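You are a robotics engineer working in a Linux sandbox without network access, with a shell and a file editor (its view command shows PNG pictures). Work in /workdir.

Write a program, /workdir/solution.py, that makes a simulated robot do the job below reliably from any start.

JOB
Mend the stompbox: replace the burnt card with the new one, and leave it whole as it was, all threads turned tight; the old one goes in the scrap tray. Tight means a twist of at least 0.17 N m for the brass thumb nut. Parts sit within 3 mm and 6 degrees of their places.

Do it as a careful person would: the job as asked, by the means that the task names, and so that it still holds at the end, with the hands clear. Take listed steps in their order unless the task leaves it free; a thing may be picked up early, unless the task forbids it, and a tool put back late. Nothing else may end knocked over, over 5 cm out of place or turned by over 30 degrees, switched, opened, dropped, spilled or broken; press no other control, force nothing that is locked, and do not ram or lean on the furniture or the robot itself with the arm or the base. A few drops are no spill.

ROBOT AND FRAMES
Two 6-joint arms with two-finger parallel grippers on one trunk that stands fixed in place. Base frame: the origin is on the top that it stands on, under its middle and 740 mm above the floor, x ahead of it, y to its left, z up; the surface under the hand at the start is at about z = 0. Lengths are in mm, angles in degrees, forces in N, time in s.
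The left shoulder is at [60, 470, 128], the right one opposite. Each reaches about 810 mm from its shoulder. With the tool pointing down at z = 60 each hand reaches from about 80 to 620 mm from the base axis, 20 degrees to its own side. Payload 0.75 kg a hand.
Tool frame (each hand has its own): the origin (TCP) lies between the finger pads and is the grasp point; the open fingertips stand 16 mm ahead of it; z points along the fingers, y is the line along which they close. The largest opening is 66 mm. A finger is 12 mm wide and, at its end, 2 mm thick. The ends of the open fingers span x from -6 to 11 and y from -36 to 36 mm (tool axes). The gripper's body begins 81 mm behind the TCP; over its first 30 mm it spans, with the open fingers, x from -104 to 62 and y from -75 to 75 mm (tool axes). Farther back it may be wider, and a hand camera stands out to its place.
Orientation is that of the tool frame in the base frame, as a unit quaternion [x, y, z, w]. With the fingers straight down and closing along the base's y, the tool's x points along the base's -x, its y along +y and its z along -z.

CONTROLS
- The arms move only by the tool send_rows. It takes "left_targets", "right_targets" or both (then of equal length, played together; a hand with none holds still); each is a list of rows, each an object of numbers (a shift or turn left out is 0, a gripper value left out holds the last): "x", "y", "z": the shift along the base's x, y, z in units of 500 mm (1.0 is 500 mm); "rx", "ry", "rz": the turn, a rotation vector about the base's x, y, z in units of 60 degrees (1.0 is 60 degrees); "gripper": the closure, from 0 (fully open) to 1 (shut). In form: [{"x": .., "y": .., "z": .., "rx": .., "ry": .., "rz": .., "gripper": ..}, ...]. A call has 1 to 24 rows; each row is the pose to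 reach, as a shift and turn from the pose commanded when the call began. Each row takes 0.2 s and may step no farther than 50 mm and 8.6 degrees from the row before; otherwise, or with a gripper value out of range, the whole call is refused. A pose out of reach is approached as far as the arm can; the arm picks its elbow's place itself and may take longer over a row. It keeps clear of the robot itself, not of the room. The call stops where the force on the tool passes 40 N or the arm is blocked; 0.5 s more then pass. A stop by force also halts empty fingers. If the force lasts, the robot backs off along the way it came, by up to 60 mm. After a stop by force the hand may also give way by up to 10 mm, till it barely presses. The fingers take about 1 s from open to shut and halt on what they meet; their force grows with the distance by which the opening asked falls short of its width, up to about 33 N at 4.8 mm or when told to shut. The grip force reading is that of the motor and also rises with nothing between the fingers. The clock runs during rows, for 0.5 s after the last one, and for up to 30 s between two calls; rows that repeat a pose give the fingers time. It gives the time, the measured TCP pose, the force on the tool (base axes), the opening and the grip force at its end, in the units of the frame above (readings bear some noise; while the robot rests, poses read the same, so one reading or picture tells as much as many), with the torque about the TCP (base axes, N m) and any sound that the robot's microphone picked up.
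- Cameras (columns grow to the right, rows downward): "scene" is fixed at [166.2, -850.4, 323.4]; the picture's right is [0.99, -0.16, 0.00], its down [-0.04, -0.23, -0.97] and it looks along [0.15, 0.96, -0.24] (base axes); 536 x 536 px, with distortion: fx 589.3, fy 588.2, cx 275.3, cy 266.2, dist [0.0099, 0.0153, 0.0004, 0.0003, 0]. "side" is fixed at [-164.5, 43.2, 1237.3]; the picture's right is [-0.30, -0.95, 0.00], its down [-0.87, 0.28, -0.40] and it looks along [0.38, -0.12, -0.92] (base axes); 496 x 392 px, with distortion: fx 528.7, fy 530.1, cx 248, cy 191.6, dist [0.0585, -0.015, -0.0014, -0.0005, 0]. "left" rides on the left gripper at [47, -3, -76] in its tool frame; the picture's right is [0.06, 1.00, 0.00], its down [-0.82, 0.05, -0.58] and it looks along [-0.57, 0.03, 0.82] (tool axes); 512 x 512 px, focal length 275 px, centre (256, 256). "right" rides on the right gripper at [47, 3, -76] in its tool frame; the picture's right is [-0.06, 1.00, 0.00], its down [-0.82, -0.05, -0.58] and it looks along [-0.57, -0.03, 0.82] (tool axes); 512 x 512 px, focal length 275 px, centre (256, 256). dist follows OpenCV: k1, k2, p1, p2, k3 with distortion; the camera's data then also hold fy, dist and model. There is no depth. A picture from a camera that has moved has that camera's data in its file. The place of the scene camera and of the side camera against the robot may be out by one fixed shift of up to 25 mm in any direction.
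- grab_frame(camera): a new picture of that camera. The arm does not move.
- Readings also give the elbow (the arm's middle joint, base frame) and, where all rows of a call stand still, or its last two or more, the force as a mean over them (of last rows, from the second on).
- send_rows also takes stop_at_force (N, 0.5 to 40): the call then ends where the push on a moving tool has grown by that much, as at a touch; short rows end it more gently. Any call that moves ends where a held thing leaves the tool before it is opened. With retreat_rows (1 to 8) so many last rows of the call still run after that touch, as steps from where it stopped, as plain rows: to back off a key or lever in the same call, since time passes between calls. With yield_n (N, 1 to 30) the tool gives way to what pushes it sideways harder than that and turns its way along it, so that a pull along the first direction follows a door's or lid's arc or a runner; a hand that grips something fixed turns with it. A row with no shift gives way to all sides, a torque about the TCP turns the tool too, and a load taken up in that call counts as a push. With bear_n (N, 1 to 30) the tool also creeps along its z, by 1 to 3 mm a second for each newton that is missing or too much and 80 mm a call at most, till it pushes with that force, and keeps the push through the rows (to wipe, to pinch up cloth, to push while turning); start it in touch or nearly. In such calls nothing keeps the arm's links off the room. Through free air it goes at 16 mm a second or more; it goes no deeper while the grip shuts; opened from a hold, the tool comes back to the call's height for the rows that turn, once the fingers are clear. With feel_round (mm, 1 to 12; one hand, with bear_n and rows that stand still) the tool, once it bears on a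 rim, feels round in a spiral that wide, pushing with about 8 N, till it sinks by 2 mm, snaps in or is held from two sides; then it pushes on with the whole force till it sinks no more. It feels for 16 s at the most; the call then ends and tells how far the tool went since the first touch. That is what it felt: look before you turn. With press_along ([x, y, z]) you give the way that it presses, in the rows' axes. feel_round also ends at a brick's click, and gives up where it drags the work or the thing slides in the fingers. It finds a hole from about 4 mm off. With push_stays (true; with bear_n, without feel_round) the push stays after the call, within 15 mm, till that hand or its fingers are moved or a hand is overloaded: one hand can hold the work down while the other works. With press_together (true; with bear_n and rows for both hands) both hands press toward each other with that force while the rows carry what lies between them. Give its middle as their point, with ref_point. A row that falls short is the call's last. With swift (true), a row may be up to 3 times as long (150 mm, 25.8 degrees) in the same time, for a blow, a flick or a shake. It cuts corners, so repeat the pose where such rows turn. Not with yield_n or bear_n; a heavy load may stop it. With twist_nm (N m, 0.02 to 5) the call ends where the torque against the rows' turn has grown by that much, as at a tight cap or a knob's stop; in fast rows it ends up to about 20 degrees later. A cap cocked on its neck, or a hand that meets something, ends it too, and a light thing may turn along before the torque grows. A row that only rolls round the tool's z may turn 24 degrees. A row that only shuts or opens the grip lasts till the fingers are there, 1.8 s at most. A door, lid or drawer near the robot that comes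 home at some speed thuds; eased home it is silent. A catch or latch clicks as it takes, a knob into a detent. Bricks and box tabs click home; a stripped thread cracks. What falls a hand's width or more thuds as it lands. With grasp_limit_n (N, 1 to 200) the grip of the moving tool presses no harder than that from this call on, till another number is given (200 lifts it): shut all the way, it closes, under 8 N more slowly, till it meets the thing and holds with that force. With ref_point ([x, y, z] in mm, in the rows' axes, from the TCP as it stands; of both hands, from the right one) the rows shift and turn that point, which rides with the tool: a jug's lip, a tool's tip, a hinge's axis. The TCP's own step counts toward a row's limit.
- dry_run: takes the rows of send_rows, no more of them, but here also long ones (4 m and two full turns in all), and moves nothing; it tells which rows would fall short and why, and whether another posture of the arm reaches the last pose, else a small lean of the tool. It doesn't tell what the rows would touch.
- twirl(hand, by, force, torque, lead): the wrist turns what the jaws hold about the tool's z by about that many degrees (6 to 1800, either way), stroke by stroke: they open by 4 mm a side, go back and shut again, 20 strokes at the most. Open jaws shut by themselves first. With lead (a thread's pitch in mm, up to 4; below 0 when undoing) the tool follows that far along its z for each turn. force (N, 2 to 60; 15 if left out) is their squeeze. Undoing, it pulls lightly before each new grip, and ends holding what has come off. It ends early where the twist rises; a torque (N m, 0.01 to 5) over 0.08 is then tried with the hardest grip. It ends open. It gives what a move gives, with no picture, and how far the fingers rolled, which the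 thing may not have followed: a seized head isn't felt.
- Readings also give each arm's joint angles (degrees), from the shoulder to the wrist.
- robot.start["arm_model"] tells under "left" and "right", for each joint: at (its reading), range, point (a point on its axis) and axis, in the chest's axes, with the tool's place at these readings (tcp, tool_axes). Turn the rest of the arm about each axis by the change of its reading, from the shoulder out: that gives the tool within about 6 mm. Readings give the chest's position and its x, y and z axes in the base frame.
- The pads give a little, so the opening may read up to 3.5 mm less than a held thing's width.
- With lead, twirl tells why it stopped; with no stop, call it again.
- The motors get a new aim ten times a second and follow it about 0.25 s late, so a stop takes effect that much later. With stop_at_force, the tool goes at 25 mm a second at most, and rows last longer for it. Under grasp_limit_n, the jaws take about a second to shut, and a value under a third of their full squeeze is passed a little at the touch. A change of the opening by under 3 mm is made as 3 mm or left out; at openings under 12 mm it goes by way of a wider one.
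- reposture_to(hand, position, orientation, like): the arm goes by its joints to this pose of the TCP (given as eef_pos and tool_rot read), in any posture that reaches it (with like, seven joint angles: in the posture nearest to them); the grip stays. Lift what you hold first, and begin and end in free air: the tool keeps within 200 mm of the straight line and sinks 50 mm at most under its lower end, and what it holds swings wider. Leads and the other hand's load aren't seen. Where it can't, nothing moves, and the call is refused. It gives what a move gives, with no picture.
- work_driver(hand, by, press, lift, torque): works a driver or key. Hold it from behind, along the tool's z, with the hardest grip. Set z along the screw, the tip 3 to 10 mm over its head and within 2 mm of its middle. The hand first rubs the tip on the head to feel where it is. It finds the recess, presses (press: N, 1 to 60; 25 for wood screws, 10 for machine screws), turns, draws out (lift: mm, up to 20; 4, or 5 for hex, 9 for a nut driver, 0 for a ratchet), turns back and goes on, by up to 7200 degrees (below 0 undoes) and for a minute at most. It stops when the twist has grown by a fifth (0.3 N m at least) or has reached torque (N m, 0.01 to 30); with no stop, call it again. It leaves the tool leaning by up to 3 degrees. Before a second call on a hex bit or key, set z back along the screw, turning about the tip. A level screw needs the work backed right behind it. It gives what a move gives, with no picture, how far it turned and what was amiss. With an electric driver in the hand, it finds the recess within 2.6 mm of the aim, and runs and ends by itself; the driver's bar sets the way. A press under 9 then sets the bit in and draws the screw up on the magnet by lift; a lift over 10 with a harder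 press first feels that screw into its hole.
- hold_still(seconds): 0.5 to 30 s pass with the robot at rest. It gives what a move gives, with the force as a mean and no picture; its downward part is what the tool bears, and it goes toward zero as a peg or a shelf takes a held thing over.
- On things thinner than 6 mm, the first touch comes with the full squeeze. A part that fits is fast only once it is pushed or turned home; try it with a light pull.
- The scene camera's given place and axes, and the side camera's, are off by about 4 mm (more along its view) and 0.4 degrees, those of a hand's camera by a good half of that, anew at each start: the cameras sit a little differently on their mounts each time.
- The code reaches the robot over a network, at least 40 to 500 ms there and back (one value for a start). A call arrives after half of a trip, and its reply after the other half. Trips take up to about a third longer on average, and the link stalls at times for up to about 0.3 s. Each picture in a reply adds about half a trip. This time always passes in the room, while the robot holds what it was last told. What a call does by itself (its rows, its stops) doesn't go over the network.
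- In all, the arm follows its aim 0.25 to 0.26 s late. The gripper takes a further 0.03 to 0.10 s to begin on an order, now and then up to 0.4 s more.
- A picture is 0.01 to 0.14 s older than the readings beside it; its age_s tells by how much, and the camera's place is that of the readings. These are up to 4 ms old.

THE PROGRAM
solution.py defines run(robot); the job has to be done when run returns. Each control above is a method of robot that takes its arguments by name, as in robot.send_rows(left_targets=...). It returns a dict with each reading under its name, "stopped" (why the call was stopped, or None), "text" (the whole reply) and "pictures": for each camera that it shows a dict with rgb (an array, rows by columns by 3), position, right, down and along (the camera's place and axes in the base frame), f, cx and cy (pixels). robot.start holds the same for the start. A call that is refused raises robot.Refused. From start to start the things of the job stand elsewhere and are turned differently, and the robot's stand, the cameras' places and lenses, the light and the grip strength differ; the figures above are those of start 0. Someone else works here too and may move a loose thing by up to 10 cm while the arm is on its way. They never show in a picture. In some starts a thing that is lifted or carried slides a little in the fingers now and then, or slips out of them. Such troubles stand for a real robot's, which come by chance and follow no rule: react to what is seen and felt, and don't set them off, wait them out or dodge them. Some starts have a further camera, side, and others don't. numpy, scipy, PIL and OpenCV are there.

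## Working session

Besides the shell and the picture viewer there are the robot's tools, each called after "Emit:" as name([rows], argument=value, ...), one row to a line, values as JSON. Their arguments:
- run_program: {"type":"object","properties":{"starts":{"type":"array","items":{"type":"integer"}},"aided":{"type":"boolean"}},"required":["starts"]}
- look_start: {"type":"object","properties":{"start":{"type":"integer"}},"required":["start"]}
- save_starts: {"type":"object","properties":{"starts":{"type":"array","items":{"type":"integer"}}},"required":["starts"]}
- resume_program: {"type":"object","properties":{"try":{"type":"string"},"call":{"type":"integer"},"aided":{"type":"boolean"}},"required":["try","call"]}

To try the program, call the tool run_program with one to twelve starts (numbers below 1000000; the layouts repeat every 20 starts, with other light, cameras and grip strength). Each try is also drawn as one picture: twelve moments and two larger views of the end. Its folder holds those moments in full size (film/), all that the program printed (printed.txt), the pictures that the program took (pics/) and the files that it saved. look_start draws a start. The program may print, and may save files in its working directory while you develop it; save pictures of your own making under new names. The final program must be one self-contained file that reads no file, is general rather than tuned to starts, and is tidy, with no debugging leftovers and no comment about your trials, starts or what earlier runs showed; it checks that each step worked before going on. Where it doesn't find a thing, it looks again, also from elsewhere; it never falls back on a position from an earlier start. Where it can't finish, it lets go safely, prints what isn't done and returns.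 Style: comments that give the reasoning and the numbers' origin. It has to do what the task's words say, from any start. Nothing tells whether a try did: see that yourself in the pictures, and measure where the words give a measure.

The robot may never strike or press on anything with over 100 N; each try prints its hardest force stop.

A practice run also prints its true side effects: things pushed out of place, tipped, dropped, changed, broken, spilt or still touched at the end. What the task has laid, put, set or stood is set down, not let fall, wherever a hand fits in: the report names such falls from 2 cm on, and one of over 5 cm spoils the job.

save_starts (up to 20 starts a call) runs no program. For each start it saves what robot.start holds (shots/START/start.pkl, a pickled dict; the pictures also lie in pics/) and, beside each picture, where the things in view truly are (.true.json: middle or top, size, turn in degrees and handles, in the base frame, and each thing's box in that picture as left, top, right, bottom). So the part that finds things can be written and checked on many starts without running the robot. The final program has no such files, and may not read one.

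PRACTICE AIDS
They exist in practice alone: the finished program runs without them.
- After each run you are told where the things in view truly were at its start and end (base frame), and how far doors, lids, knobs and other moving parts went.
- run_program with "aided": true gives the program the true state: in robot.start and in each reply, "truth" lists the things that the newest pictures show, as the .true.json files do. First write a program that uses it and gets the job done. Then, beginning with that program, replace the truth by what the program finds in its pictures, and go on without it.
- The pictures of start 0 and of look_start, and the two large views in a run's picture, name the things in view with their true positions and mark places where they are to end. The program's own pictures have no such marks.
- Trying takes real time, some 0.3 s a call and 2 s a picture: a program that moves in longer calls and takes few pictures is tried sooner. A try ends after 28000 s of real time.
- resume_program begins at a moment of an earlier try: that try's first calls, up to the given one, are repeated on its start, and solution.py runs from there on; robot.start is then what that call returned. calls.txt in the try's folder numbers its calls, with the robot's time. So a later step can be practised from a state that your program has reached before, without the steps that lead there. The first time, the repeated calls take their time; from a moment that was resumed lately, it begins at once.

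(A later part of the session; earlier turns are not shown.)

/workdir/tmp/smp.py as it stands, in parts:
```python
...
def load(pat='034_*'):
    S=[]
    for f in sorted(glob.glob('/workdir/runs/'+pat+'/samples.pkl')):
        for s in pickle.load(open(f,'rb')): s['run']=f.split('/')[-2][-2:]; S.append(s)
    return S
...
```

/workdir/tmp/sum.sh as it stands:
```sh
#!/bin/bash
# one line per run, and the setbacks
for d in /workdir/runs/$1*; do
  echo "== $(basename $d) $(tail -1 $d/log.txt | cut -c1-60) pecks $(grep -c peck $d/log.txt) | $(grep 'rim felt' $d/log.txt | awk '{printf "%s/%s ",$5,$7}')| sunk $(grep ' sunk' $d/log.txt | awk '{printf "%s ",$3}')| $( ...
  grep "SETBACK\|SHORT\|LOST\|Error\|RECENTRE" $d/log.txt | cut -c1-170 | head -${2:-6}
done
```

Emit:
run_program(starts=[60,61,62,63,64,65,66,67,68,69,70,71], aided=true)

```text
start 60: the program ran to its end; ended at 974 s after 579 calls; force stops 0; side effects: none; picture: runs/041_start60/film.png
truly, at the start (base frame, mm): stompbox middle [238.0, -70.0, 29.0], turned -42.0 degrees; stompbox cover middle [260.0, -45.0, 28.0], turned -42.0 degrees; new card middle [344.0, 157.0, 22.0], turned -94.0 degrees; brass thumb nut middle [219.0, -8.0, 55.0], turned -42.0 degrees; brass thumb nut middle [302.0, -83.0, 55.0], turned -42.0 degrees; scrap tray top [361.0, -273.0, 4.0], turned -73.0 degrees; spares board middle [332.0, 158.0, 8.0], turned -94.0 degrees; scrap tray middle [361.0, -273.0, 13.0], turned -73.0 degrees; stompbox leaflet middle [633.0, -27.0, 133.0], turned -85.0 degrees; blue synth plug middle [320.0, -505.0, 7.0], turned -90.0 degrees; blue synth plug middle [320.0, -531.0, 7.0], turned -90.0 degrees; blue synth lead middle [436.0, -518.0, 2.0]; green synth plug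 middle [320.0, -551.0, 7.0], turned -90.0 degrees; red synth plug middle [320.0, 406.0, 7.0], turned -90.0 degrees; green synth plug middle [320.0, -577.0, 7.0], turned -90.0 degrees; green synth lead middle [436.0, -564.0, 2.0]
truly, at the end (base frame, mm): stompbox middle [237.0, -69.0, 29.0], turned -41.0 degrees; stompbox cover middle [260.0, -43.0, 28.0], turned -41.0 degrees; new card middle [259.0, -44.0, 22.0], turned -41.0 degrees; brass thumb nut middle [217.0, -7.0, 55.0], turned 157.0 degrees; brass thumb nut middle [301.0, -80.0, 55.0], turned 140.0 degrees; burnt card middle [360.0, -274.0, 17.0], turned -73.0 degrees; scrap tray top [361.0, -273.0, 4.0], turned -73.0 degrees; scrap tray middle [361.0, -273.0, 13.0], turned -73.0 degrees; yellow synth plug middle [320.0, 477.0, 7.0], turned -90.0 degrees; purple synth plug middle [320.0, 498.0, 7.0], turned -90.0 degrees; blue synth plug middle [320.0, -505.0, 7.0], turned -90.0 degrees; spares board middle [332.0, 158.0, 8.0], turned -94.0 degrees; purple synth plug middle [320.0, 523.0, 7.0], turned -90.0 degrees; blue synth plug middle [320.0, -531.0, 7.0], turned -90.0 degrees; green synth plug middle [320.0, -551.0, 7.0], turned -90.0 degrees; red synth lead middle [436.0, 418.0, 2.0]
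The stompbox is mended.

start 61: the program ran to its end; ended at 1168 s after 730 calls; force stops 0; side effects: none; picture: runs/041_start61/film.png
truly, at the start (base frame, mm): stompbox middle [396.0, 21.0, 29.0], turned -98.0 degrees; stompbox cover middle [428.0, 16.0, 28.0], turned -98.0 degrees; new card middle [353.0, 229.0, 22.0], turned -91.0 degrees; brass thumb nut middle [436.0, 72.0, 55.0], turned -98.0 degrees; brass thumb nut middle [421.0, -39.0, 55.0], turned -98.0 degrees; scrap tray top [348.0, -203.0, 4.0], turned -80.0 degrees; spares board middle [341.0, 229.0, 8.0], turned -91.0 degrees; scrap tray middle [348.0, -203.0, 13.0], turned -80.0 degrees; stompbox leaflet middle [616.0, 0.0, 133.0], turned -80.0 degrees; red synth plug middle [320.0, 455.0, 7.0], turned -90.0 degrees; red synth plug middle [320.0, 480.0, 7.0], turned -90.0 degrees; red synth lead middle [436.0, 468.0, 2.0]; yellow synth plug middle [320.0, 502.0, 7.0], turned -90.0 degrees; blue synth plug middle [320.0, -456.0, 7.0], turned -90.0 degrees
truly, at the end (base frame, mm): stompbox middle [397.0, 21.0, 29.0], turned -99.0 degrees; stompbox cover middle [429.0, 15.0, 28.0], turned -100.0 degrees; new card middle [430.0, 16.0, 22.0], turned -99.0 degrees; brass thumb nut middle [439.0, 71.0, 55.0], turned 112.0 degrees; brass thumb nut middle [421.0, -40.0, 55.0], turned 163.0 degrees; burnt card middle [356.0, -202.0, 17.0], turned -79.0 degrees; scrap tray top [348.0, -203.0, 4.0], turned -80.0 degrees; spares board middle [341.0, 229.0, 8.0], turned -91.0 degrees; red synth plug middle [320.0, 455.0, 7.0], turned -90.0 degrees; blue synth plug middle [320.0, -456.0, 7.0], turned -90.0 degrees; red synth plug middle [320.0, 480.0, 7.0], turned -90.0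 degrees; scrap tray middle [348.0, -203.0, 13.0], turned -80.0 degrees; blue synth plug middle [320.0, -481.0, 7.0], turned -90.0 degrees; yellow synth plug middle [320.0, 502.0, 7.0], turned -90.0 degrees; yellow synth plug middle [320.0, 526.0, 7.0], turned -90.0 degrees; purple synth plug middle [320.0, 548.0, 7.0], turned -90.0 degrees
The stompbox is mended.

start 62: the program ran to its end; ended at 997 s after 563 calls; force stops 0; side effects: none; picture: runs/041_start62/film.png
truly, at the start (base frame, mm): stompbox middle [190.0, -7.0, 29.0], turned -94.0 degrees; stompbox cover middle [223.0, -9.0, 28.0], turned -94.0 degrees; new card middle [308.0, 237.0, 22.0], turned -54.0 degrees; brass thumb nut middle [227.0, 47.0, 55.0], turned -94.0 degrees; brass thumb nut middle [219.0, -65.0, 55.0], turned -94.0 degrees; scrap tray top [313.0, -199.0, 4.0], turned -74.0 degrees; scrap tray middle [313.0, -199.0, 13.0], turned -74.0 degrees; spares board middle [298.0, 230.0, 8.0], turned -54.0 degrees; stompbox leaflet middle [591.0, -22.0, 133.0], turned -87.0 degrees; red synth plug middle [270.0, 455.0, 7.0], turned -90.0 degrees; blue synth lead middle [386.0, -468.0, 2.0]; red synth lead middle [386.0, 468.0, 2.0]; red synth plug middle [270.0, 480.0, 7.0], turned -90.0 degrees; green synth plug middle [270.0, -502.0, 7.0], turned -90.0 degrees; yellow synth plug middle [270.0, 502.0, 7.0], turned -90.0 degrees; green synth lead middle [386.0, -514.0, 2.0]
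truly, at the end (base frame, mm): stompbox middle [189.0, -4.0, 29.0], turned -94.0 degrees; stompbox cover middle [222.0, -8.0, 28.0], turned -95.0 degrees; new card middle [222.0, -7.0, 22.0], turned -95.0 degrees; brass thumb nut middle [226.0, 49.0, 55.0], turned 128.0 degrees; brass thumb nut middle [218.0, -63.0, 55.0], turned 114.0 degrees; burnt card middle [313.0, -198.0, 17.0], turned -72.0 degrees; scrap tray top [313.0, -198.0, 4.0], turned -74.0 degrees; blue synth plug middle [270.0, -456.0, 7.0], turned -90.0 degrees; spares board middle [298.0, 230.0, 8.0], turned -54.0 degrees; red synth plug middle [270.0, 455.0, 7.0], turned -90.0 degrees; blue synth plug middle [270.0, -481.0, 7.0], turned -90.0 degrees; red synth plug middle [270.0, 480.0, 7.0], turned -90.0 degrees; scrap tray middle [313.0, -198.0, 13.0], turned -74.0 degrees; green synth plug middle [270.0, -502.0, 7.0], turned -90.0 degrees; yellow synth plug middle [270.0, 502.0, 7.0], turned -90.0 degrees; green synth plug middle [270.0, -527.0, 7.0], turned -90.0 degrees
The stompbox is mended.

start 63: the program ran to its end; ended at 1577 s after 848 calls; force stops 0; side effects: none; picture: runs/041_start63/film.png
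truly, at the start (base frame, mm): stompbox middle [282.0, 59.0, 29.0], turned -70.0 degrees; stompbox cover middle [313.0, 71.0, 28.0], turned -70.0 degrees; new card middle [246.0, 276.0, 22.0], turned -76.0 degrees; brass thumb nut middle [294.0, 123.0, 55.0], turned -70.0 degrees; brass thumb nut middle [332.0, 18.0, 55.0], turned -70.0 degrees; scrap tray top [261.0, -188.0, 4.0], turned -68.0 degrees; scrap tray middle [261.0, -188.0, 13.0], turned -68.0 degrees; stompbox leaflet middle [533.0, 42.0, 133.0], turned -93.0 degrees; spares board middle [235.0, 273.0, 8.0], turned -76.0 degrees; red synth lead middle [336.0, 518.0, 2.0]; blue synth lead middle [336.0, -418.0, 2.0]; blue synth plug middle [220.0, -406.0, 7.0], turned -90.0 degrees; yellow synth lead middle [336.0, 564.0, 2.0]; yellow synth plug middle [220.0, 552.0, 7.0], turned -90.0 degrees; blue synth plug middle [220.0, -431.0, 7.0], turned -90.0 degrees; yellow synth plug middle [220.0, 577.0, 7.0], turned -90.0 degrees
truly, at the end (base frame, mm): stompbox middle [278.0, 55.0, 29.0], turned -69.0 degrees; stompbox cover middle [309.0, 66.0, 28.0], turned -69.0 degrees; new card middle [309.0, 67.0, 22.0], turned -69.0 degrees; brass thumb nut middle [289.0, 119.0, 55.0], turned 139.0 degrees; brass thumb nut middle [329.0, 14.0, 55.0], turned 127.0 degrees; burnt card middle [248.0, -192.0, 17.0], turned -66.0 degrees; scrap tray top [261.0, -188.0, 4.0], turned -68.0 degrees; spares board middle [235.0, 273.0, 8.0], turned -76.0 degrees; blue synth plug middle [220.0, -406.0, 7.0], turned -90.0 degrees; blue synth plug middle [220.0, -431.0, 7.0], turned -90.0 degrees; green synth plug middle [220.0, -452.0, 7.0], turned -90.0 degrees; green synth plug middle [220.0, -477.0, 7.0], turned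 -90.0 degrees; scrap tray middle [261.0, -188.0, 13.0], turned -68.0 degrees; blue synth lead middle [336.0, -418.0, 2.0]; white synth plug middle [220.0, -498.0, 7.0], turned -90.0 degrees; green synth lead middle [336.0, -464.0, 2.0]
Setback: the thumb nut won't go into its place.
Setback: the thumb nut won't go into its place.
The stompbox is mended.

start 64: the program ran to its end; ended at 1223 s after 627 calls; force stops 0; side effects: none; picture: runs/041_start64/film.png
truly, at the start (base frame, mm): stompbox middle [163.0, 19.0, 29.0], turned -55.0 degrees; stompbox cover middle [190.0, 37.0, 28.0], turned -55.0 degrees; new card middle [300.0, 208.0, 22.0], turned -97.0 degrees; brass thumb nut middle [158.0, 83.0, 55.0], turned -55.0 degrees; brass thumb nut middle [222.0, -9.0, 55.0], turned -55.0 degrees; scrap tray top [313.0, -190.0, 4.0], turned -86.0 degrees; spares board middle [288.0, 209.0, 8.0], turned -97.0 degrees; scrap tray middle [313.0, -190.0, 13.0], turned -86.0 degrees; stompbox leaflet middle [562.0, -13.0, 133.0], turned -78.0 degrees; red synth plug middle [270.0, 455.0, 7.0], turned -90.0 degrees; red synth lead middle [386.0, 468.0, 2.0]; red synth plug middle [270.0, 480.0, 7.0], turned -90.0 degrees; yellow synth plug middle [270.0, 502.0, 7.0], turned -90.0 degrees; yellow synth lead middle [386.0, 514.0, 2.0]; yellow synth plug middle [270.0, 526.0, 7.0], turned -90.0 degrees; purple synth plug middle [270.0, 548.0, 7.0], turned -90.0 degrees
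truly, at the end (base frame, mm): stompbox middle [163.0, 18.0, 29.0], turned -55.0 degrees; stompbox cover middle [190.0, 35.0, 28.0], turned -55.0 degrees; new card middle [190.0, 37.0, 22.0], turned -55.0 degrees; brass thumb nut middle [158.0, 83.0, 55.0], turned 69.0 degrees; brass thumb nut middle [222.0, -9.0, 55.0], turned 142.0 degrees; burnt card middle [312.0, -188.0, 17.0], turned -84.0 degrees; scrap tray top [313.0, -190.0, 4.0], turned -86.0 degrees; red synth plug middle [270.0, 455.0, 7.0], turned -90.0 degrees; blue synth plug middle [270.0, -456.0, 7.0], turned -90.0 degrees; spares board middle [288.0, 209.0, 8.0], turned -97.0 degrees; red synth plug middle [270.0, 480.0, 7.0], turned -90.0 degrees; blue synth plug middle [270.0, -481.0, 7.0], turned -90.0 degrees; scrap tray middle [313.0, -190.0, 13.0], turned -86.0 degrees; yellow synth plug middle [270.0, 502.0, 7.0], turned -90.0 degrees; green synth plug middle [270.0, -502.0, 7.0], turned -90.0 degrees; yellow synth plug middle [270.0, 526.0, 7.0], turned -90.0 degrees
Setback: the thumb nut slipped out of the fingers.
The stompbox is mended.

start 65: the program ran to its end; ended at 1019 s after 597 calls; force stops 0; side effects: none; picture: runs/041_start65/film.png
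truly, at the start (base frame, mm): stompbox middle [205.0, 20.0, 29.0], turned -148.0 degrees; stompbox cover middle [223.0, -8.0, 28.0], turned -148.0 degrees; new card middle [355.0, 235.0, 22.0], turned -96.0 degrees; brass thumb nut middle [270.0, 22.0, 55.0], turned -148.0 degrees; brass thumb nut middle [176.0, -38.0, 55.0], turned -148.0 degrees; scrap tray top [345.0, -234.0, 4.0], turned -94.0 degrees; spares board middle [343.0, 236.0, 8.0], turned -96.0 degrees; scrap tray middle [345.0, -234.0, 13.0], turned -94.0 degrees; stompbox leaflet middle [618.0, 18.0, 133.0], turned -79.0 degrees; red synth plug middle [320.0, 455.0, 7.0], turned -90.0 degrees; red synth plug middle [320.0, 480.0, 7.0], turned -90.0 degrees; blue synth plug middle [320.0, -456.0, 7.0], turned -90.0 degrees; red synth lead middle [436.0, 468.0, 2.0]; yellow synth plug middle [320.0, 502.0, 7.0], turned -90.0 degrees; blue synth plug middle [320.0, -481.0, 7.0], turned -90.0 degrees; blue synth lead middle [436.0, -468.0, 2.0]
truly, at the end (base frame, mm): stompbox middle [202.0, 32.0, 29.0], turned -146.0 degrees; stompbox cover middle [221.0, 6.0, 28.0], turned -146.0 degrees; new card middle [220.0, 5.0, 22.0], turned -146.0 degrees; brass thumb nut middle [267.0, 37.0, 55.0], turned 69.0 degrees; brass thumb nut middle [174.0, -26.0, 55.0], turned 116.0 degrees; burnt card middle [348.0, -234.0, 17.0], turned -95.0 degrees; scrap tray top [345.0, -234.0, 4.0], turned -94.0 degrees; spares board middle [343.0, 236.0, 8.0], turned -96.0 degrees; red synth plug middle [320.0, 455.0, 7.0], turned -90.0 degrees; blue synth plug middle [320.0, -456.0, 7.0], turned -90.0 degrees; scrap tray middle [345.0, -234.0, 13.0], turned -94.0 degrees; red synth plug middle [320.0, 480.0, 7.0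], turned -90.0 degrees; blue synth plug middle [320.0, -481.0, 7.0], turned -90.0 degrees; yellow synth plug middle [320.0, 502.0, 7.0], turned -90.0 degrees; green synth plug middle [320.0, -502.0, 7.0], turned -90.0 degrees; yellow synth plug middle [320.0, 526.0, 7.0], turned -90.0 degrees
Setback: the cover was lost from sight.
The stompbox is mended.

start 66: the program ran to its end; ended at 946 s after 555 calls; force stops 0; side effects: none; picture: runs/041_start66/film.png
truly, at the start (base frame, mm): stompbox middle [356.0, -21.0, 29.0], turned -66.0 degrees; stompbox cover middle [386.0, -8.0, 28.0], turned -66.0 degrees; new card middle [309.0, 230.0, 22.0], turned -79.0 degrees; brass thumb nut middle [363.0, 43.0, 55.0], turned -66.0 degrees; brass thumb nut middle [409.0, -59.0, 55.0], turned -66.0 degrees; scrap tray top [290.0, -231.0, 4.0], turned -121.0 degrees; spares board middle [297.0, 228.0, 8.0], turned -79.0 degrees; scrap tray middle [290.0, -231.0, 13.0], turned -121.0 degrees; stompbox leaflet middle [575.0, 3.0, 133.0], turned -92.0 degrees; blue synth plug middle [270.0, -455.0, 7.0], turned -90.0 degrees; red synth plug middle [270.0, 456.0, 7.0], turned -90.0 degrees; blue synth lead middle [386.0, -468.0, 2.0]; red synth lead middle [386.0, 468.0, 2.0]; blue synth plug middle [270.0, -481.0, 7.0], turned -90.0 degrees; red synth plug middle [270.0, 480.0, 7.0], turned -90.0 degrees
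truly, at the end (base frame, mm): stompbox middle [355.0, -24.0, 29.0], turned -66.0 degrees; stompbox cover middle [385.0, -10.0, 28.0], turned -66.0 degrees; new card middle [385.0, -11.0, 22.0], turned -65.0 degrees; brass thumb nut middle [362.0, 40.0, 55.0], turned 150.0 degrees; brass thumb nut middle [408.0, -62.0, 55.0], turned 138.0 degrees; burnt card middle [295.0, -234.0, 17.0], turned 59.0 degrees; scrap tray top [290.0, -231.0, 4.0], turned -121.0 degrees; scrap tray middle [290.0, -231.0, 13.0], turned -121.0 degrees; blue synth plug middle [270.0, -455.0, 7.0], turned -90.0 degrees; spares board middle [297.0, 228.0, 8.0], turned -79.0 degrees; red synth plug middle [270.0, 456.0, 7.0], turned -90.0 degrees; blue synth plug middle [270.0, -481.0, 7.0], turned -90.0 degrees; red synth plug middle [270.0, 480.0, 7.0], turned -90.0 degrees; green synth plug middle [270.0, -501.0, 7.0], turned -90.0 degrees; yellow synth plug middle [270.0, 502.0, 7.0], turned -90.0 degrees; green synth plug middle [270.0, -527.0, 7.0], turned -90.0 degrees
The stompbox is mended.

start 67: the program ran to its end; ended at 1032 s after 574 calls; force stops 0; side effects: none; picture: runs/041_start67/film.png
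truly, at the start (base frame, mm): stompbox middle [179.0, 66.0, 29.0], turned -59.0 degrees; stompbox cover middle [207.0, 83.0, 28.0], turned -59.0 degrees; new card middle [263.0, 258.0, 22.0], turned -85.0 degrees; brass thumb nut middle [178.0, 131.0, 55.0], turned -59.0 degrees; brass thumb nut middle [236.0, 35.0, 55.0], turned -59.0 degrees; scrap tray top [242.0, -181.0, 4.0], turned -57.0 degrees; stompbox leaflet middle [521.0, 31.0, 133.0], turned -94.0 degrees; scrap tray middle [242.0, -181.0, 13.0], turned -57.0 degrees; spares board middle [251.0, 257.0, 8.0], turned -85.0 degrees; red synth lead middle [336.0, 518.0, 2.0]; red synth plug middle [220.0, 506.0, 7.0], turned -90.0 degrees; red synth plug middle [220.0, 530.0, 7.0], turned -90.0 degrees; yellow synth lead middle [336.0, 564.0, 2.0]; yellow synth plug middle [220.0, 552.0, 7.0], turned -90.0 degrees; yellow synth plug middle [220.0, 577.0, 7.0], turned -90.0 degrees; purple synth lead middle [336.0, 610.0, 2.0]
truly, at the end (base frame, mm): stompbox middle [180.0, 64.0, 29.0], turned -59.0 degrees; stompbox cover middle [209.0, 80.0, 28.0], turned -58.0 degrees; new card middle [208.0, 81.0, 22.0], turned -58.0 degrees; brass thumb nut middle [179.0, 129.0, 55.0], turned 148.0 degrees; brass thumb nut middle [237.0, 33.0, 55.0], turned 134.0 degrees; burnt card middle [243.0, -182.0, 17.0], turned -57.0 degrees; scrap tray top [242.0, -181.0, 4.0], turned -57.0 degrees; blue synth plug middle [220.0, -406.0, 7.0], turned -90.0 degrees; spares board middle [251.0, 257.0, 8.0], turned -85.0 degrees; blue synth plug middle [220.0, -431.0, 7.0], turned -90.0 degrees; green synth plug middle [220.0, -452.0, 7.0], turned -90.0 degrees; scrap tray middle [242.0, -181.0, 13.0], turned -57.0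 degrees; green synth plug middle [220.0, -477.0, 7.0], turned -90.0 degrees; red synth plug middle [220.0, 506.0, 7.0], turned -90.0 degrees; white synth plug middle [220.0, -498.0, 7.0], turned -90.0 degrees; blue synth lead middle [336.0, -418.0, 2.0]
The stompbox is mended.

start 68: the program ran to its end; ended at 950 s after 545 calls; force stops 0; side effects: none; picture: runs/041_start68/film.png
truly, at the start (base frame, mm): stompbox middle [344.0, 72.0, 29.0], turned -139.0 degrees; stompbox cover middle [366.0, 47.0, 28.0], turned -139.0 degrees; new card middle [303.0, 274.0, 22.0], turned -109.0 degrees; brass thumb nut middle [408.0, 84.0, 55.0], turned -139.0 degrees; brass thumb nut middle [323.0, 10.0, 55.0], turned -139.0 degrees; scrap tray top [292.0, -156.0, 4.0], turned -80.0 degrees; spares board middle [292.0, 278.0, 8.0], turned -109.0 degrees; scrap tray middle [292.0, -156.0, 13.0], turned -80.0 degrees; stompbox leaflet middle [573.0, 29.0, 133.0], turned -91.0 degrees; red synth plug middle [270.0, 505.0, 7.0], turned -90.0 degrees; red synth lead middle [386.0, 518.0, 2.0]; red synth plug middle [270.0, 530.0, 7.0], turned -90.0 degrees; yellow synth plug middle [270.0, 552.0, 7.0], turned -90.0 degrees; yellow synth lead middle [386.0, 564.0, 2.0]; yellow synth plug middle [270.0, 576.0, 7.0], turned -90.0 degrees
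truly, at the end (base frame, mm): stompbox middle [342.0, 77.0, 29.0], turned -140.0 degrees; stompbox cover middle [363.0, 51.0, 28.0], turned -140.0 degrees; new card middle [363.0, 52.0, 22.0], turned -140.0 degrees; brass thumb nut middle [406.0, 88.0, 55.0], turned 51.0 degrees; brass thumb nut middle [320.0, 16.0, 55.0], turned 63.0 degrees; burnt card middle [297.0, -162.0, 17.0], turned -80.0 degrees; scrap tray top [292.0, -156.0, 4.0], turned -80.0 degrees; blue synth plug middle [270.0, -406.0, 7.0], turned -90.0 degrees; spares board middle [292.0, 278.0, 8.0], turned -109.0 degrees; blue synth plug middle [270.0, -431.0, 7.0], turned -90.0 degrees; green synth plug middle [270.0, -452.0, 7.0], turned -90.0 degrees; green synth plug middle [270.0, -477.0, 7.0], turned -90.0 degrees; white synth plug middle [270.0, -498.0, 7.0], turned -90.0 degrees; red synth plug middle [270.0, 505.0, 7.0], turned -90.0 degrees; scrap tray middle [292.0, -156.0, 13.0], turned -80.0 degrees; white synth plug middle [270.0, -523.0, 7.0], turned -90.0 degrees
The stompbox is mended.

start 69: the program ran to its end; ended at 1062 s after 577 calls; force stops 0; side effects: none; picture: runs/041_start69/film.png
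truly, at the start (base frame, mm): stompbox middle [239.0, 29.0, 29.0], turned -125.0 degrees; stompbox cover middle [266.0, 10.0, 28.0], turned -125.0 degrees; new card middle [360.0, 213.0, 22.0], turned -87.0 degrees; brass thumb nut middle [299.0, 55.0, 55.0], turned -125.0 degrees; brass thumb nut middle [234.0, -36.0, 55.0], turned -125.0 degrees; scrap tray top [360.0, -227.0, 4.0], turned -89.0 degrees; spares board middle [348.0, 212.0, 8.0], turned -87.0 degrees; scrap tray middle [360.0, -227.0, 13.0], turned -89.0 degrees; red synth plug middle [320.0, 455.0, 7.0], turned -90.0 degrees; red synth plug middle [320.0, 480.0, 7.0], turned -90.0 degrees; red synth lead middle [436.0, 468.0, 2.0]; stompbox leaflet middle [649.0, -9.0, 133.0], turned -93.0 degrees; yellow synth plug middle [320.0, 502.0, 7.0], turned -90.0 degrees; yellow synth plug middle [320.0, 526.0, 7.0], turned -90.0 degrees
truly, at the end (base frame, mm): stompbox middle [242.0, 36.0, 29.0], turned -128.0 degrees; stompbox cover middle [268.0, 14.0, 28.0], turned -129.0 degrees; new card middle [268.0, 15.0, 22.0], turned -129.0 degrees; brass thumb nut middle [303.0, 59.0, 55.0], turned 81.0 degrees; brass thumb nut middle [233.0, -29.0, 55.0], turned 88.0 degrees; burnt card middle [355.0, -232.0, 17.0], turned -89.0 degrees; scrap tray top [360.0, -227.0, 4.0], turned -89.0 degrees; red synth plug middle [320.0, 455.0, 7.0], turned -90.0 degrees; red synth plug middle [320.0, 480.0, 7.0], turned -90.0 degrees; blue synth plug middle [320.0, -456.0, 7.0], turned -90.0 degrees; spares board middle [348.0, 212.0, 8.0], turned -87.0 degrees; scrap tray middle [360.0, -227.0, 13.0], turned -89.0 degrees; yellow synth plug middle [320.0, 502.0, 7.0], turned -90.0 degrees; blue synth plug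 middle [320.0, -481.0, 7.0], turned -90.0 degrees; green synth plug middle [320.0, -502.0, 7.0], turned -90.0 degrees; yellow synth plug middle [320.0, 526.0, 7.0], turned -90.0 degrees
The stompbox is mended.

start 70: the program ran to its end; ended at 1053 s after 554 calls; force stops 0; side effects: none; picture: runs/041_start70/film.png
truly, at the start (base frame, mm): stompbox middle [217.0, -1.0, 29.0], turned -97.0 degrees; stompbox cover middle [250.0, -5.0, 28.0], turned -97.0 degrees; new card middle [308.0, 236.0, 22.0], turned -102.0 degrees; brass thumb nut middle [257.0, 50.0, 55.0], turned -97.0 degrees; brass thumb nut middle [242.0, -61.0, 55.0], turned -97.0 degrees; scrap tray top [292.0, -204.0, 4.0], turned -74.0 degrees; scrap tray middle [292.0, -204.0, 13.0], turned -74.0 degrees; spares board middle [296.0, 239.0, 8.0], turned -102.0 degrees; stompbox leaflet middle [573.0, 27.0, 133.0], turned -96.0 degrees; red synth lead middle [386.0, 468.0, 2.0]; red synth plug middle [270.0, 455.0, 7.0], turned -90.0 degrees; red synth plug middle [270.0, 480.0, 7.0], turned -90.0 degrees; yellow synth plug middle [270.0, 502.0, 7.0], turned -90.0 degrees; yellow synth lead middle [386.0, 514.0, 2.0]; blue synth plug middle [270.0, -456.0, 7.0], turned -90.0 degrees; blue synth lead middle [386.0, -468.0, 2.0]
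truly, at the end (base frame, mm): stompbox middle [218.0, 0.0, 29.0], turned -97.0 degrees; stompbox cover middle [250.0, -3.0, 28.0], turned -97.0 degrees; new card middle [250.0, -4.0, 22.0], turned -98.0 degrees; brass thumb nut middle [257.0, 52.0, 55.0], turned 97.0 degrees; brass thumb nut middle [243.0, -60.0, 55.0], turned 112.0 degrees; burnt card middle [291.0, -202.0, 17.0], turned -73.0 degrees; scrap tray top [292.0, -204.0, 4.0], turned -74.0 degrees; spares board middle [296.0, 239.0, 8.0], turned -102.0 degrees; blue synth plug middle [270.0, -456.0, 7.0], turned -90.0 degrees; red synth plug middle [270.0, 455.0, 7.0], turned -90.0 degrees; scrap tray middle [292.0, -204.0, 13.0], turned -74.0 degrees; blue synth plug middle [270.0, -481.0, 7.0], turned -90.0 degrees; red synth plug middle [270.0, 480.0, 7.0], turned -90.0 degrees; green synth plug middle [270.0, -502.0, 7.0], turned -90.0 degrees; yellow synth plug middle [270.0, 502.0, 7.0], turned -90.0 degrees; green synth plug middle [270.0, -527.0, 7.0], turned -90.0 degrees
The stompbox is mended.

start 71: the program ran to its end; ended at 952 s after 559 calls; force stops 0; side effects: none; picture: runs/041_start71/film.png
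truly, at the start (base frame, mm): stompbox middle [340.0, -27.0, 29.0], turned -66.0 degrees; stompbox cover middle [370.0, -14.0, 28.0], turned -66.0 degrees; new card middle [305.0, 166.0, 22.0], turned -115.0 degrees; brass thumb nut middle [347.0, 37.0, 55.0], turned -66.0 degrees; brass thumb nut middle [393.0, -65.0, 55.0], turned -66.0 degrees; scrap tray top [312.0, -237.0, 4.0], turned -96.0 degrees; spares board middle [294.0, 171.0, 8.0], turned -115.0 degrees; scrap tray middle [312.0, -237.0, 13.0], turned -96.0 degrees; stompbox leaflet middle [590.0, -42.0, 133.0], turned -84.0 degrees; red synth lead middle [386.0, 418.0, 2.0]; yellow synth lead middle [386.0, 464.0, 2.0]; purple synth lead middle [386.0, 510.0, 2.0]; blue synth plug middle [270.0, -506.0, 7.0], turned -90.0 degrees; blue synth lead middle [386.0, -518.0, 2.0]
truly, at the end (base frame, mm): stompbox middle [334.0, -35.0, 29.0], turned -68.0 degrees; stompbox cover middle [364.0, -24.0, 28.0], turned -68.0 degrees; new card middle [364.0, -22.0, 22.0], turned -68.0 degrees; brass thumb nut middle [343.0, 30.0, 55.0], turned 148.0 degrees; brass thumb nut middle [385.0, -74.0, 55.0], turned 146.0 degrees; burnt card middle [310.0, -238.0, 17.0], turned -95.0 degrees; scrap tray top [312.0, -237.0, 4.0], turned -96.0 degrees; scrap tray middle [312.0, -237.0, 13.0], turned -96.0 degrees; spares board middle [294.0, 171.0, 8.0], turned -115.0 degrees; blue synth plug middle [270.0, -506.0, 7.0], turned -90.0 degrees; blue synth plug middle [270.0, -531.0, 7.0], turned -90.0 degrees; green synth plug middle [270.0, -552.0, 7.0], turned -90.0 degrees; green synth plug middle [270.0, -577.0, 7.0], turned -90.0 degrees; blue synth lead middle [386.0, -518.0, 2.0]; white synth plug middle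 [270.0, -598.0, 7.0], turned -90.0 degrees; green synth lead middle [386.0, -564.0, 2.0]
The stompbox is mended.
```

```bash
cd /workdir && ls runs | tail -13 | tr '\n' ' ' && echo && tmp/sum.sh 041 8
```

```text
040_start36 041_start60 041_start61 041_start62 041_start63 041_start64 041_start65 041_start66 041_start67 041_start68 041_start69 041_start70 041_start71 
== 041_start60 579 ===== end cpu 24 t=974 pecks 8 | 0.3/7 14.0/12 11.4/10 11.4/10 | sunk 6.7 13.2 4.1 4.2 | The stompbox is mended.
== 041_start61 730 ===== end cpu 25 t=1168 pecks 5 | 6.6/7 -0.6/12 11.6/10 9.6/10 | sunk 6.2 12.6 4.3 4.4 | The stompbox is mended.
407 RECENTRE [ 3.5 -1.1]
== 041_start62 563 ===== end cpu 26 t=997 pecks 8 | 6.6/7 13.6/12 11.2/10 10.8/10 | sunk 6.3 12.8 4.2 4.3 | The stompbox is mended.
== 041_start63 848 ===== end cpu 31 t=1577 pecks 35 | 0.5/7 0.3/12 5.7/10 5.5/10 9.3/10 10.6/10 | sunk 6.5 11.7 4.4 4.2 | The stompbox is mended.
428 SETBACK the thumb nut won't go into its place
579 SETBACK the thumb nut won't go into its place
== 041_start64 627 ===== end cpu 39 t=1222 pecks 4 | 7.0/7 0.5/12 12.8/10 10.7/10 | sunk 6.5 11.5 3.9 3.6 | The stompbox is mended.
350 SHORT stopped in row 4 (left hand): the held thing left the tool; the commanded pose is now the measured one {}
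352 SETBACK the thumb nut slipped out of the fingers
== 041_start65 597 ===== end cpu 38 t=1019 pecks 3 | 7.3/7 -0.3/12 11.5/10 11.8/10 | sunk 6.5 12.3 3.9 4.0 | The stompbox is mended.
292   #41 LOST TRACK cover 0.00 0
292 SETBACK the cover was lost from sight
== 041_start66 555 ===== end cpu 22 t=946 pecks 6 | 5.2/7 -0.1/12 10.5/10 10.5/10 | sunk 5.1 12.1 4.0 4.0 | The stompbox is mended.
== 041_start67 574 ===== end cpu 27 t=1032 pecks 5 | 6.9/7 0.2/12 12.4/10 10.0/10 | sunk 6.3 11.8 3.9 4.1 | The stompbox is mended.
== 041_start68 545 ===== end cpu 23 t=950 pecks 2 | 0.6/7 0.4/12 10.9/10 11.8/10 | sunk 6.4 11.6 4.3 4.0 | The stompbox is mended.
== 041_start69 577 ===== end cpu 23 t=1062 pecks 5 | 7.2/7 12.7/12 10.8/10 11.4/10 | sunk 6.8 12.4 4.0 4.1 | The stompbox is mended.
387 RECENTRE [3.6 2.8]
399 RECENTRE [3.1 2.1]
== 041_start70 554 ===== end cpu 22 t=1053 pecks 5 | 6.5/7 0.2/12 10.4/10 10.3/10 | sunk 6.1 11.8 4.4 4.1 | The stompbox is mended.
== 041_start71 559 ===== end cpu 23 t=952 pecks 3 | 0.8/7 0.4/12 11.1/10 10.1/10 | sunk 6.2 11.6 4.2 4.1 | The stompbox is mended.
```

```bash
cd /workdir && awk '$1>=310 && $1<=375' runs/041_start63/log.txt | sed 's/brass thu/nut/g' | cut -c1-190; echo ...;  awk '$1>=425 && $1<=660' runs/041_start63/log.txt | grep -v "lower\|peck" | sed 's/brass thu/nut/g' | cut -c1-190
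```

```text
310   #42 l saw stompbox 0.99 389 at [271.65  47.82  -0.08] -70.3 moved [ 0.11 -0.36  0.29 -0.22] lean [-2.09  0.66] spare 153
310    align [-1.61 -0.14 -0.33 -0.01 -0.12 -0.33]
310    stud 1.0 18 [-0.93 -0.88]
312   #43 l saw thumb nut 0.91 51 at [372.24 178.97  -0.73] -70.3 moved [-1.69  1.3  -2.33  0.  ] lean [-2.1   0.78] spare 136
314   #44 l saw thumb nut 0.85 82 at [371.94 178.07  -0.2 ] -70.3 moved [ 0.75 -0.59  0.53 -0.  ] lean [-2.1   0.78] spare 161
314    align [ 0.27  0.25 -0.28  0.21 -0.05  0.14]
316   #45 l saw thumb nut 0.90 95 at [371.49 177.99  -0.32] -70.3 moved [-0.07 -0.45 -0.13 -0.  ] lean [-2.1   0.78] spare 168
316    align [-0.17 -0.91 -0.91 -0.11 -0.05 -0.18]
318 hold thumb nut 23.8
320   #46 held thumb nut 1.00 38 moved [-0.08 -0.02  0.    0.01 -0.01  0.  ] at [ 0.58  0.16 20.92] sd [0.16 0.19 0.07 0.7  0.69 0.01]
320 carry [(0, 47), (np.int64(4), 47), (np.int64(4), 83), (np.int64(7), 83), (np.int64(7), 95)] 13
328   #47 held thumb nut 1.00 38 moved [-0.13  0.    0.   -0.02 -0.    0.  ] at [ 0.45  0.17 20.92] sd [0.2  0.2  0.07 0.7  0.69 0.01]
328   #47 l saw stompbox 0.99 386 at [271.15  47.86  -0.17] -70.5 moved [-0.   -0.39  0.   -0.15] lean [-2.1   0.78] spare 155
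328    align [-0.88 -0.2  -0.55  0.02  0.11 -0.15]
330    lower [-0.2  -0.3  -0.23] behind 4.5
331    lower [-0.2  -0.3  -0.65] behind 4.5
332    lower [-1.6  -0.8  -0.58] behind 4.5
333    lower [-1.   -1.3   0.09] behind 4.5
334    lower [-1.3  -1.2   1.37] behind 4.5
335    lower [-1.3  -1.2   3.54] behind 4.5
336    lower [-1.3  -1.3   5.81] behind 4.5
336    rim felt at 5.7 of 10 [-0.62  0.99  5.71 -0.2   0.06 -0.19]
342    peck [0. 0.] [-0.56 -1.65  9.8  -0.07  0.16  0.04]
348    peck [0. 0.] [-0.49 -1.14  9.8  -0.07  0.15 -0.08]
354    peck [0.  0.2] [-0.29 -0.68  9.9  -0.09  0.04 -0.08]
360    peck [0.2 0.2] [ 0.08 -0.33  9.8  -0.17  0.28 -0.19]
366    peck [0.  0.6] [ 0.55  0.19 10.1  -0.09  0.04  0.04]
372    peck [-0.4  0.6] [ 0.91  0.4  10.   -0.13 -0.19  0.04]
...
428 SETBACK the thumb nut won't go into its place
429 park tilt 0.23787740165904503 0 left 0.23787728707986053
429 free place thumb nut [360. 160.] -70 worth 781 in box [-76.01 121.02]
429 carry [(0, 97), (np.int64(6), 97), (np.int64(6), 85), (np.int64(9), 85), (np.int64(9), 37)] 11
436   #48 held thumb nut 0.74 28 moved [ 1.23 -0.2   0.    0.    0.01 -0.  ] at [ 4.27 -0.15 16.63] sd [0.3  0.2  0.07 0.7  0.7  0.01]
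446   #49 l saw thumb nut 0.87 82 at [364.88 157.77   0.02] -70.3 moved [ 0.67  3.65 -3.74  0.  ] lean [-2.    0.76] spare 157
446 grip left 0.0 cost 0
449   #50 l saw stompbox 0.97 390 at [273.19  48.72  -0.46] -71.1 moved [-0.11  2.03 -0.23 -0.61] lean [-2.    0.76] spare 141
451   #51 l saw stompbox 0.99 354 at [272.95  48.12  -0.15] -71.3 moved [ 0.14 -0.33  0.15 -0.17] lean [-2.07  0.64] spare 152
451    align [ 0.97  1.21 -0.43  0.06 -0.06  0.12]
451    stud 1.0 21 [-1.05 -0.73]
453   #52 l saw thumb nut 0.90 52 at [365.84 158.46  -1.85] -71.3 moved [-0.33  1.14 -1.87 -0.  ] lean [-2.09  0.77] spare 129
455   #53 l saw thumb nut 0.88 85 at [365.23 157.66  -0.9 ] -71.3 moved [ 0.55 -0.85  0.95 -0.  ] lean [-2.09  0.77] spare 153
455    align [ 0.11 -0.45  2.44 -0.04 -0.3   0.03]
459   #54 l saw thumb nut 0.81 86 at [364.98 157.31  -0.83] -71.3 moved [ 0.26 -0.36  0.07  0.  ] lean [-2.09  0.77] spare 159
459    align [-0.59 -0.29 -0.03  0.13 -0.07 -0.23]
461 hold thumb nut 23.8
463   #55 held thumb nut 1.00 37 moved [-0.18 -0.02 -0.    0.01 -0.02  0.  ] at [ 0.41  0.13 20.83] sd [0.19 0.2  0.07 0.7  0.7  0.01]
463 carry [(0, 47), (np.int64(2), 47), (np.int64(2), 59), (np.int64(3), 59), (np.int64(3), 83), (np.int64(5), 83), (np.int64(5), 95)] 11
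473   #56 held thumb nut 0.97 36 moved [-0.1   0.02 -0.    0.   -0.    0.  ] at [ 0.31  0.15 20.83] sd [0.19 0.18 0.07 0.7  0.69 0.01]
473   #56 l saw stompbox 0.99 377 at [272.52  48.35  -0.13] -71.4 moved [-0.13 -0.22  0.11 -0.14] lean [-2.09  0.77] spare 154
473    align [ 0.2  -0.66  1.18 -0.31 -0.15 -0.14]
484    rim felt at 5.5 of 10 [-0.25  1.3   5.45  0.09 -0.24 -0.21]
579 SETBACK the thumb nut won't go into its place
580 park tilt 0.14943661842006745 0 left 0.14943661675706577
580 free place thumb nut [370. 140.] -71 worth 786 in box [-55.76 121.48]
580 carry [(0, 97), (np.int64(6), 97), (np.int64(6), 85), (np.int64(9), 85), (np.int64(9), 37)] 11
588   #57 held thumb nut 0.72 28 moved [ 0.97  0.23  0.    0.    0.01 -0.  ] at [ 4.03  0.26 16.29] sd [0.3  0.23 0.07 0.7  0.7  0.01]
598   #58 l saw thumb nut 0.91 87 at [373.69 140.24   0.16] -71.0 moved [-0.46  3.53 -3.83  0.  ] lean [-2.02  0.77] spare 138
598 grip left 0.0 cost 0
601   #59 l saw stompbox 0.97 392 at [274.04  51.11  -0.39] -71.0 moved [-2.1   2.19 -0.2   0.37] lean [-2.02  0.77] spare 140
604   #60 l saw stompbox 0.99 378 at [273.31  50.53  -0.24] -71.2 moved [-0.13 -0.68 -0.06 -0.2 ] lean [-2.13  0.62] spare 153
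604    align [-0.81  1.54 -0.76  0.07 -0.19 -0.12]
604    stud 1.0 20 [-0.99 -0.12]
606   #61 l saw thumb nut 0.88 50 at [374.51 140.66  -1.91] -71.2 moved [-0.12  0.91 -2.08  0.  ] lean [-2.09  0.74] spare 112
608   #62 l saw thumb nut 0.86 82 at [374.15 140.47  -1.5 ] -71.2 moved [ 0.07 -0.41  0.42 -0.  ] lean [-2.09  0.74] spare 134
608    align [-0.21 -0.28  1.26 -0.13 -0.23 -0.08]
610   #63 l saw thumb nut 0.82 87 at [374.14 140.05  -1.26] -71.2 moved [ 0.39 -0.15  0.24  0.  ] lean [-2.09  0.74] spare 140
610    align [-0.45 -0.66 -0.45  0.03 -0.1   0.07]
612 hold thumb nut 23.4
614   #64 held thumb nut 0.95 36 moved [-0.11 -0.01 -0.   -0.   -0.   -0.  ] at [ 0.59  0.19 20.16] sd [0.18 0.19 0.07 0.7  0.69 0.01]
614 carry [(0, 46), (np.int64(2), 46), (np.int64(2), 58), (np.int64(3), 58), (np.int64(3), 82), (np.int64(6), 82), (np.int64(6), 94)] 11
626   #65 held thumb nut 0.97 36 moved [-0.05  0.01 -0.   -0.    0.01 -0.  ] at [ 0.54  0.2  20.16] sd [0.19 0.19 0.07 0.7  0.69 0.01]
626   #65 l saw stompbox 0.99 386 at [273.42  50.49  -0.24] -71.4 moved [ 0.32  0.07  0.12 -0.14] lean [-2.09  0.74] spare 155
626    align [-0.32 -0.84  0.3  -0.23  0.03 -0.32]
633    rim felt at 9.3 of 10 [ 0.35  2.69  9.25  0.1  -0.59  0.29]
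643 sunk 4.4 off axis [ 1.02  0.18 -0.59  0.01 -0.08  0.  ]
646    wind 2.1
650    stroke  [288.2 115.1  71. ] f [-0.8, 0.4, 1.1] tq -0.07 w 23.4 33.4 q6 -149.7 lag -0.50  stompbox 276,54,29/-69/0 nut 287,118,61/-137/0 nut 193,-47,9/164/0
652    wind 1.5
656    stroke  [287.8 114.9  70.2] f [1.9, -3.2, 1.6] tq -0.08 w 23.4 33.5 q6 -150.1 lag -0.40  stompbox 276,54,29/-69/0 nut 287,118,60/-74/0 nut 193,-47,9/164/0
658    wind 0.6
660    stroke  [288.  115.2  70.3] f [0.1, -0.5, 0.4] tq -0.14 w 23.4 33.8 q6 -149.8 lag -0.68  stompbox 276,54,29/-69/0 nut 287,118,59/-12/0 nut 193,-47,9/164/0
```

```bash
cd /workdir && grep -h "rim felt.* of 10" runs/04*/log.txt runs/039*/log.txt runs/035*/log.txt | tr -d '[]' | awk '{printf "%s:%.1f ",$5,sqrt($8*$8+$9*$9)}'; echo; cat > tmp/boxmv.py <<'EOF'
import pickle,sys,numpy as np
d='/workdir/runs/'+sys.argv[1]
c=pickle.load(open(d+'/calls.pkl','rb')); L=open(d+'/log.txt').read().split('\n')
last=None; lk=0
for k,x in enumerate(c):
    for t in x[2].get('truth',[]):
        if t['name']==(sys.argv[2] if len(sys.argv)>2 else 'stompbox') and 'centre' in t:
            p=np.r_[t['centre'][:2],t['yaw']]
            if last is None or np.abs(p-last).max()>=2:
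                ctx=[l for l in L if l.split() and l.split()[0].isdigit() and k-1<=int(l.split()[0])<=k+2]
                print(k,p,(ctx[0][:90] if ctx else '')); last=p
EOF
python tmp/boxmv.py 041_start65; python tmp/boxmv.py 041_start71; python tmp/boxmv.py 041_start69
```

```text
10.5:2.6 10.8:3.4 9.3:4.0 10.0:4.5 12.7:4.3 7.4:1.4 12.7:3.9 11.4:3.9 11.4:3.8 11.6:3.1 9.6:4.2 11.2:3.3 10.8:4.1 5.7:1.2 5.5:1.3 9.3:2.7 10.6:3.2 12.8:3.3 10.7:4.1 11.5:2.5 11.8:3.4 10.5:2.9 10.5:3.6 12.4:3.8 10.0:2.2 10.9:3.8 11.8:3.1 10.8:4.8 11.4:3.4 10.4:3.0 10.3:4.3 11.1:3.7 10.1:4.4 11.9:3.0 10.1:5.0 12.5:3.5 10.5:2.0 12.7:3.2 11.8:4.3 10.6:3.5 11.3:3.5 11.9:3.1 13.5:4.4 11.2:2.4 10.2:4.5 8.1:3.6 9.9:3.6 
0 [ 205.   20. -148.] 1 settled  [323.5 141.8 218.3] f [0.5, -0.5, -0.3] tq -0.01 w 66.0 0.0 q6 50.9 lag -0.00  
201 [ 205.   22. -148.] 200    pry 8  [225.3  -0.1  38.5] f [3.4, 6.8, -1.2] tq -0.06 w 16.8 32.7 q6 32.4 lag -0.0
203 [ 204.   26. -148.] 202    pry 16  [227.9  -2.4  37.6] f [3.9, 6.8, -3.0] tq -0.10 w 16.8 33.3 q6 23.0 lag 0.2
205 [ 202.   28. -148.] 204    pry 24  [228.4  -3.7  36. ] f [2.9, 5.3, -4.7] tq -0.09 w 16.8 33.2 q6 11.9 lag -0.
206 [ 203.   32. -147.] 205    pry 28  [228.4  -5.   35.9] f [4.6, 5.7, -3.1] tq -0.18 w 16.8 33.1 q6 4.9 lag 0.20
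437 [ 203.   33. -145.] 437    stroke  [265.   36.5  74.1] f [1.4, 0.3, -0.3] tq -0.14 w 24.0 32.9 q6 -149.9 lag -
0 [340. -27. -66.] 1 settled  [321.1 146.6 218.2] f [0.2, 0.7, -0.9] tq -0.01 w 65.9 0.1 q6 50.7 lag -0.01  
203 [338. -29. -66.] 202 hold burnt card 16.7
205 [339. -26. -66.] 204    pry 8  [372.6 -11.7  46.2] f [-12.6, -17.5, -5.5] tq -0.08 w 16.7 33.0 q6 -58.7 lag
206 [336. -30. -66.] 205    pry 12  [374.7 -10.3  46. ] f [-11.0, -15.7, -6.4] tq -0.07 w 16.7 32.6 q6 -58.7 la
207 [333. -35. -68.] 206    pry 16  [373.4 -14.1  46.4] f [-2.0, -3.1, -2.9] tq 0.06 w 16.7 33.0 q6 -58.6 lag -
388 [333. -33. -67.] 388    stroke  [342.6  29.6  70. ] f [0.8, -1.0, 0.6] tq -0.11 w 23.4 32.8 q6 -150.2 lag -
486 [334. -35. -68.] 485    stroke  [385.2 -74.2  73.5] f [-3.3, -4.0, -0.4] tq -0.12 w 23.9 32.7 q6 149.4 lag 
0 [ 239.   29. -125.] 1 settled  [307.2 174.7 282.1] f [-1.7, 1.3, -1.8] tq -0.06 w 66.1 0.1 q6 49.8 lag -0.03  
197 [ 240.   31. -125.] 196    pry 8  [277.5   3.6  38.7] f [5.2, 9.7, 0.0] tq -0.07 w 16.8 32.9 q6 4.2 lag -0.26 
199 [ 240.   33. -126.] 198    pry 16  [279.2   3.2  38.2] f [5.8, 8.8, -0.6] tq -0.21 w 16.8 32.9 q6 -2.1 lag 0.2
275 [ 241.   35. -126.] 274    lower [-0.3 -0.2  5.7] behind 5.6
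387 [ 243.   36. -126.] 387    stroke  [300.8  56.5  76.8] f [3.3, -3.6, 2.6] tq -0.11 w 23.2 32.8 q6 -150.5 lag -
514 [ 243.   36. -128.] 514    stroke  [230.4 -32.   76.4] f [3.6, -10.2, 3.4] tq -0.11 w 23.8 32.9 q6 -149.8 lag 
```

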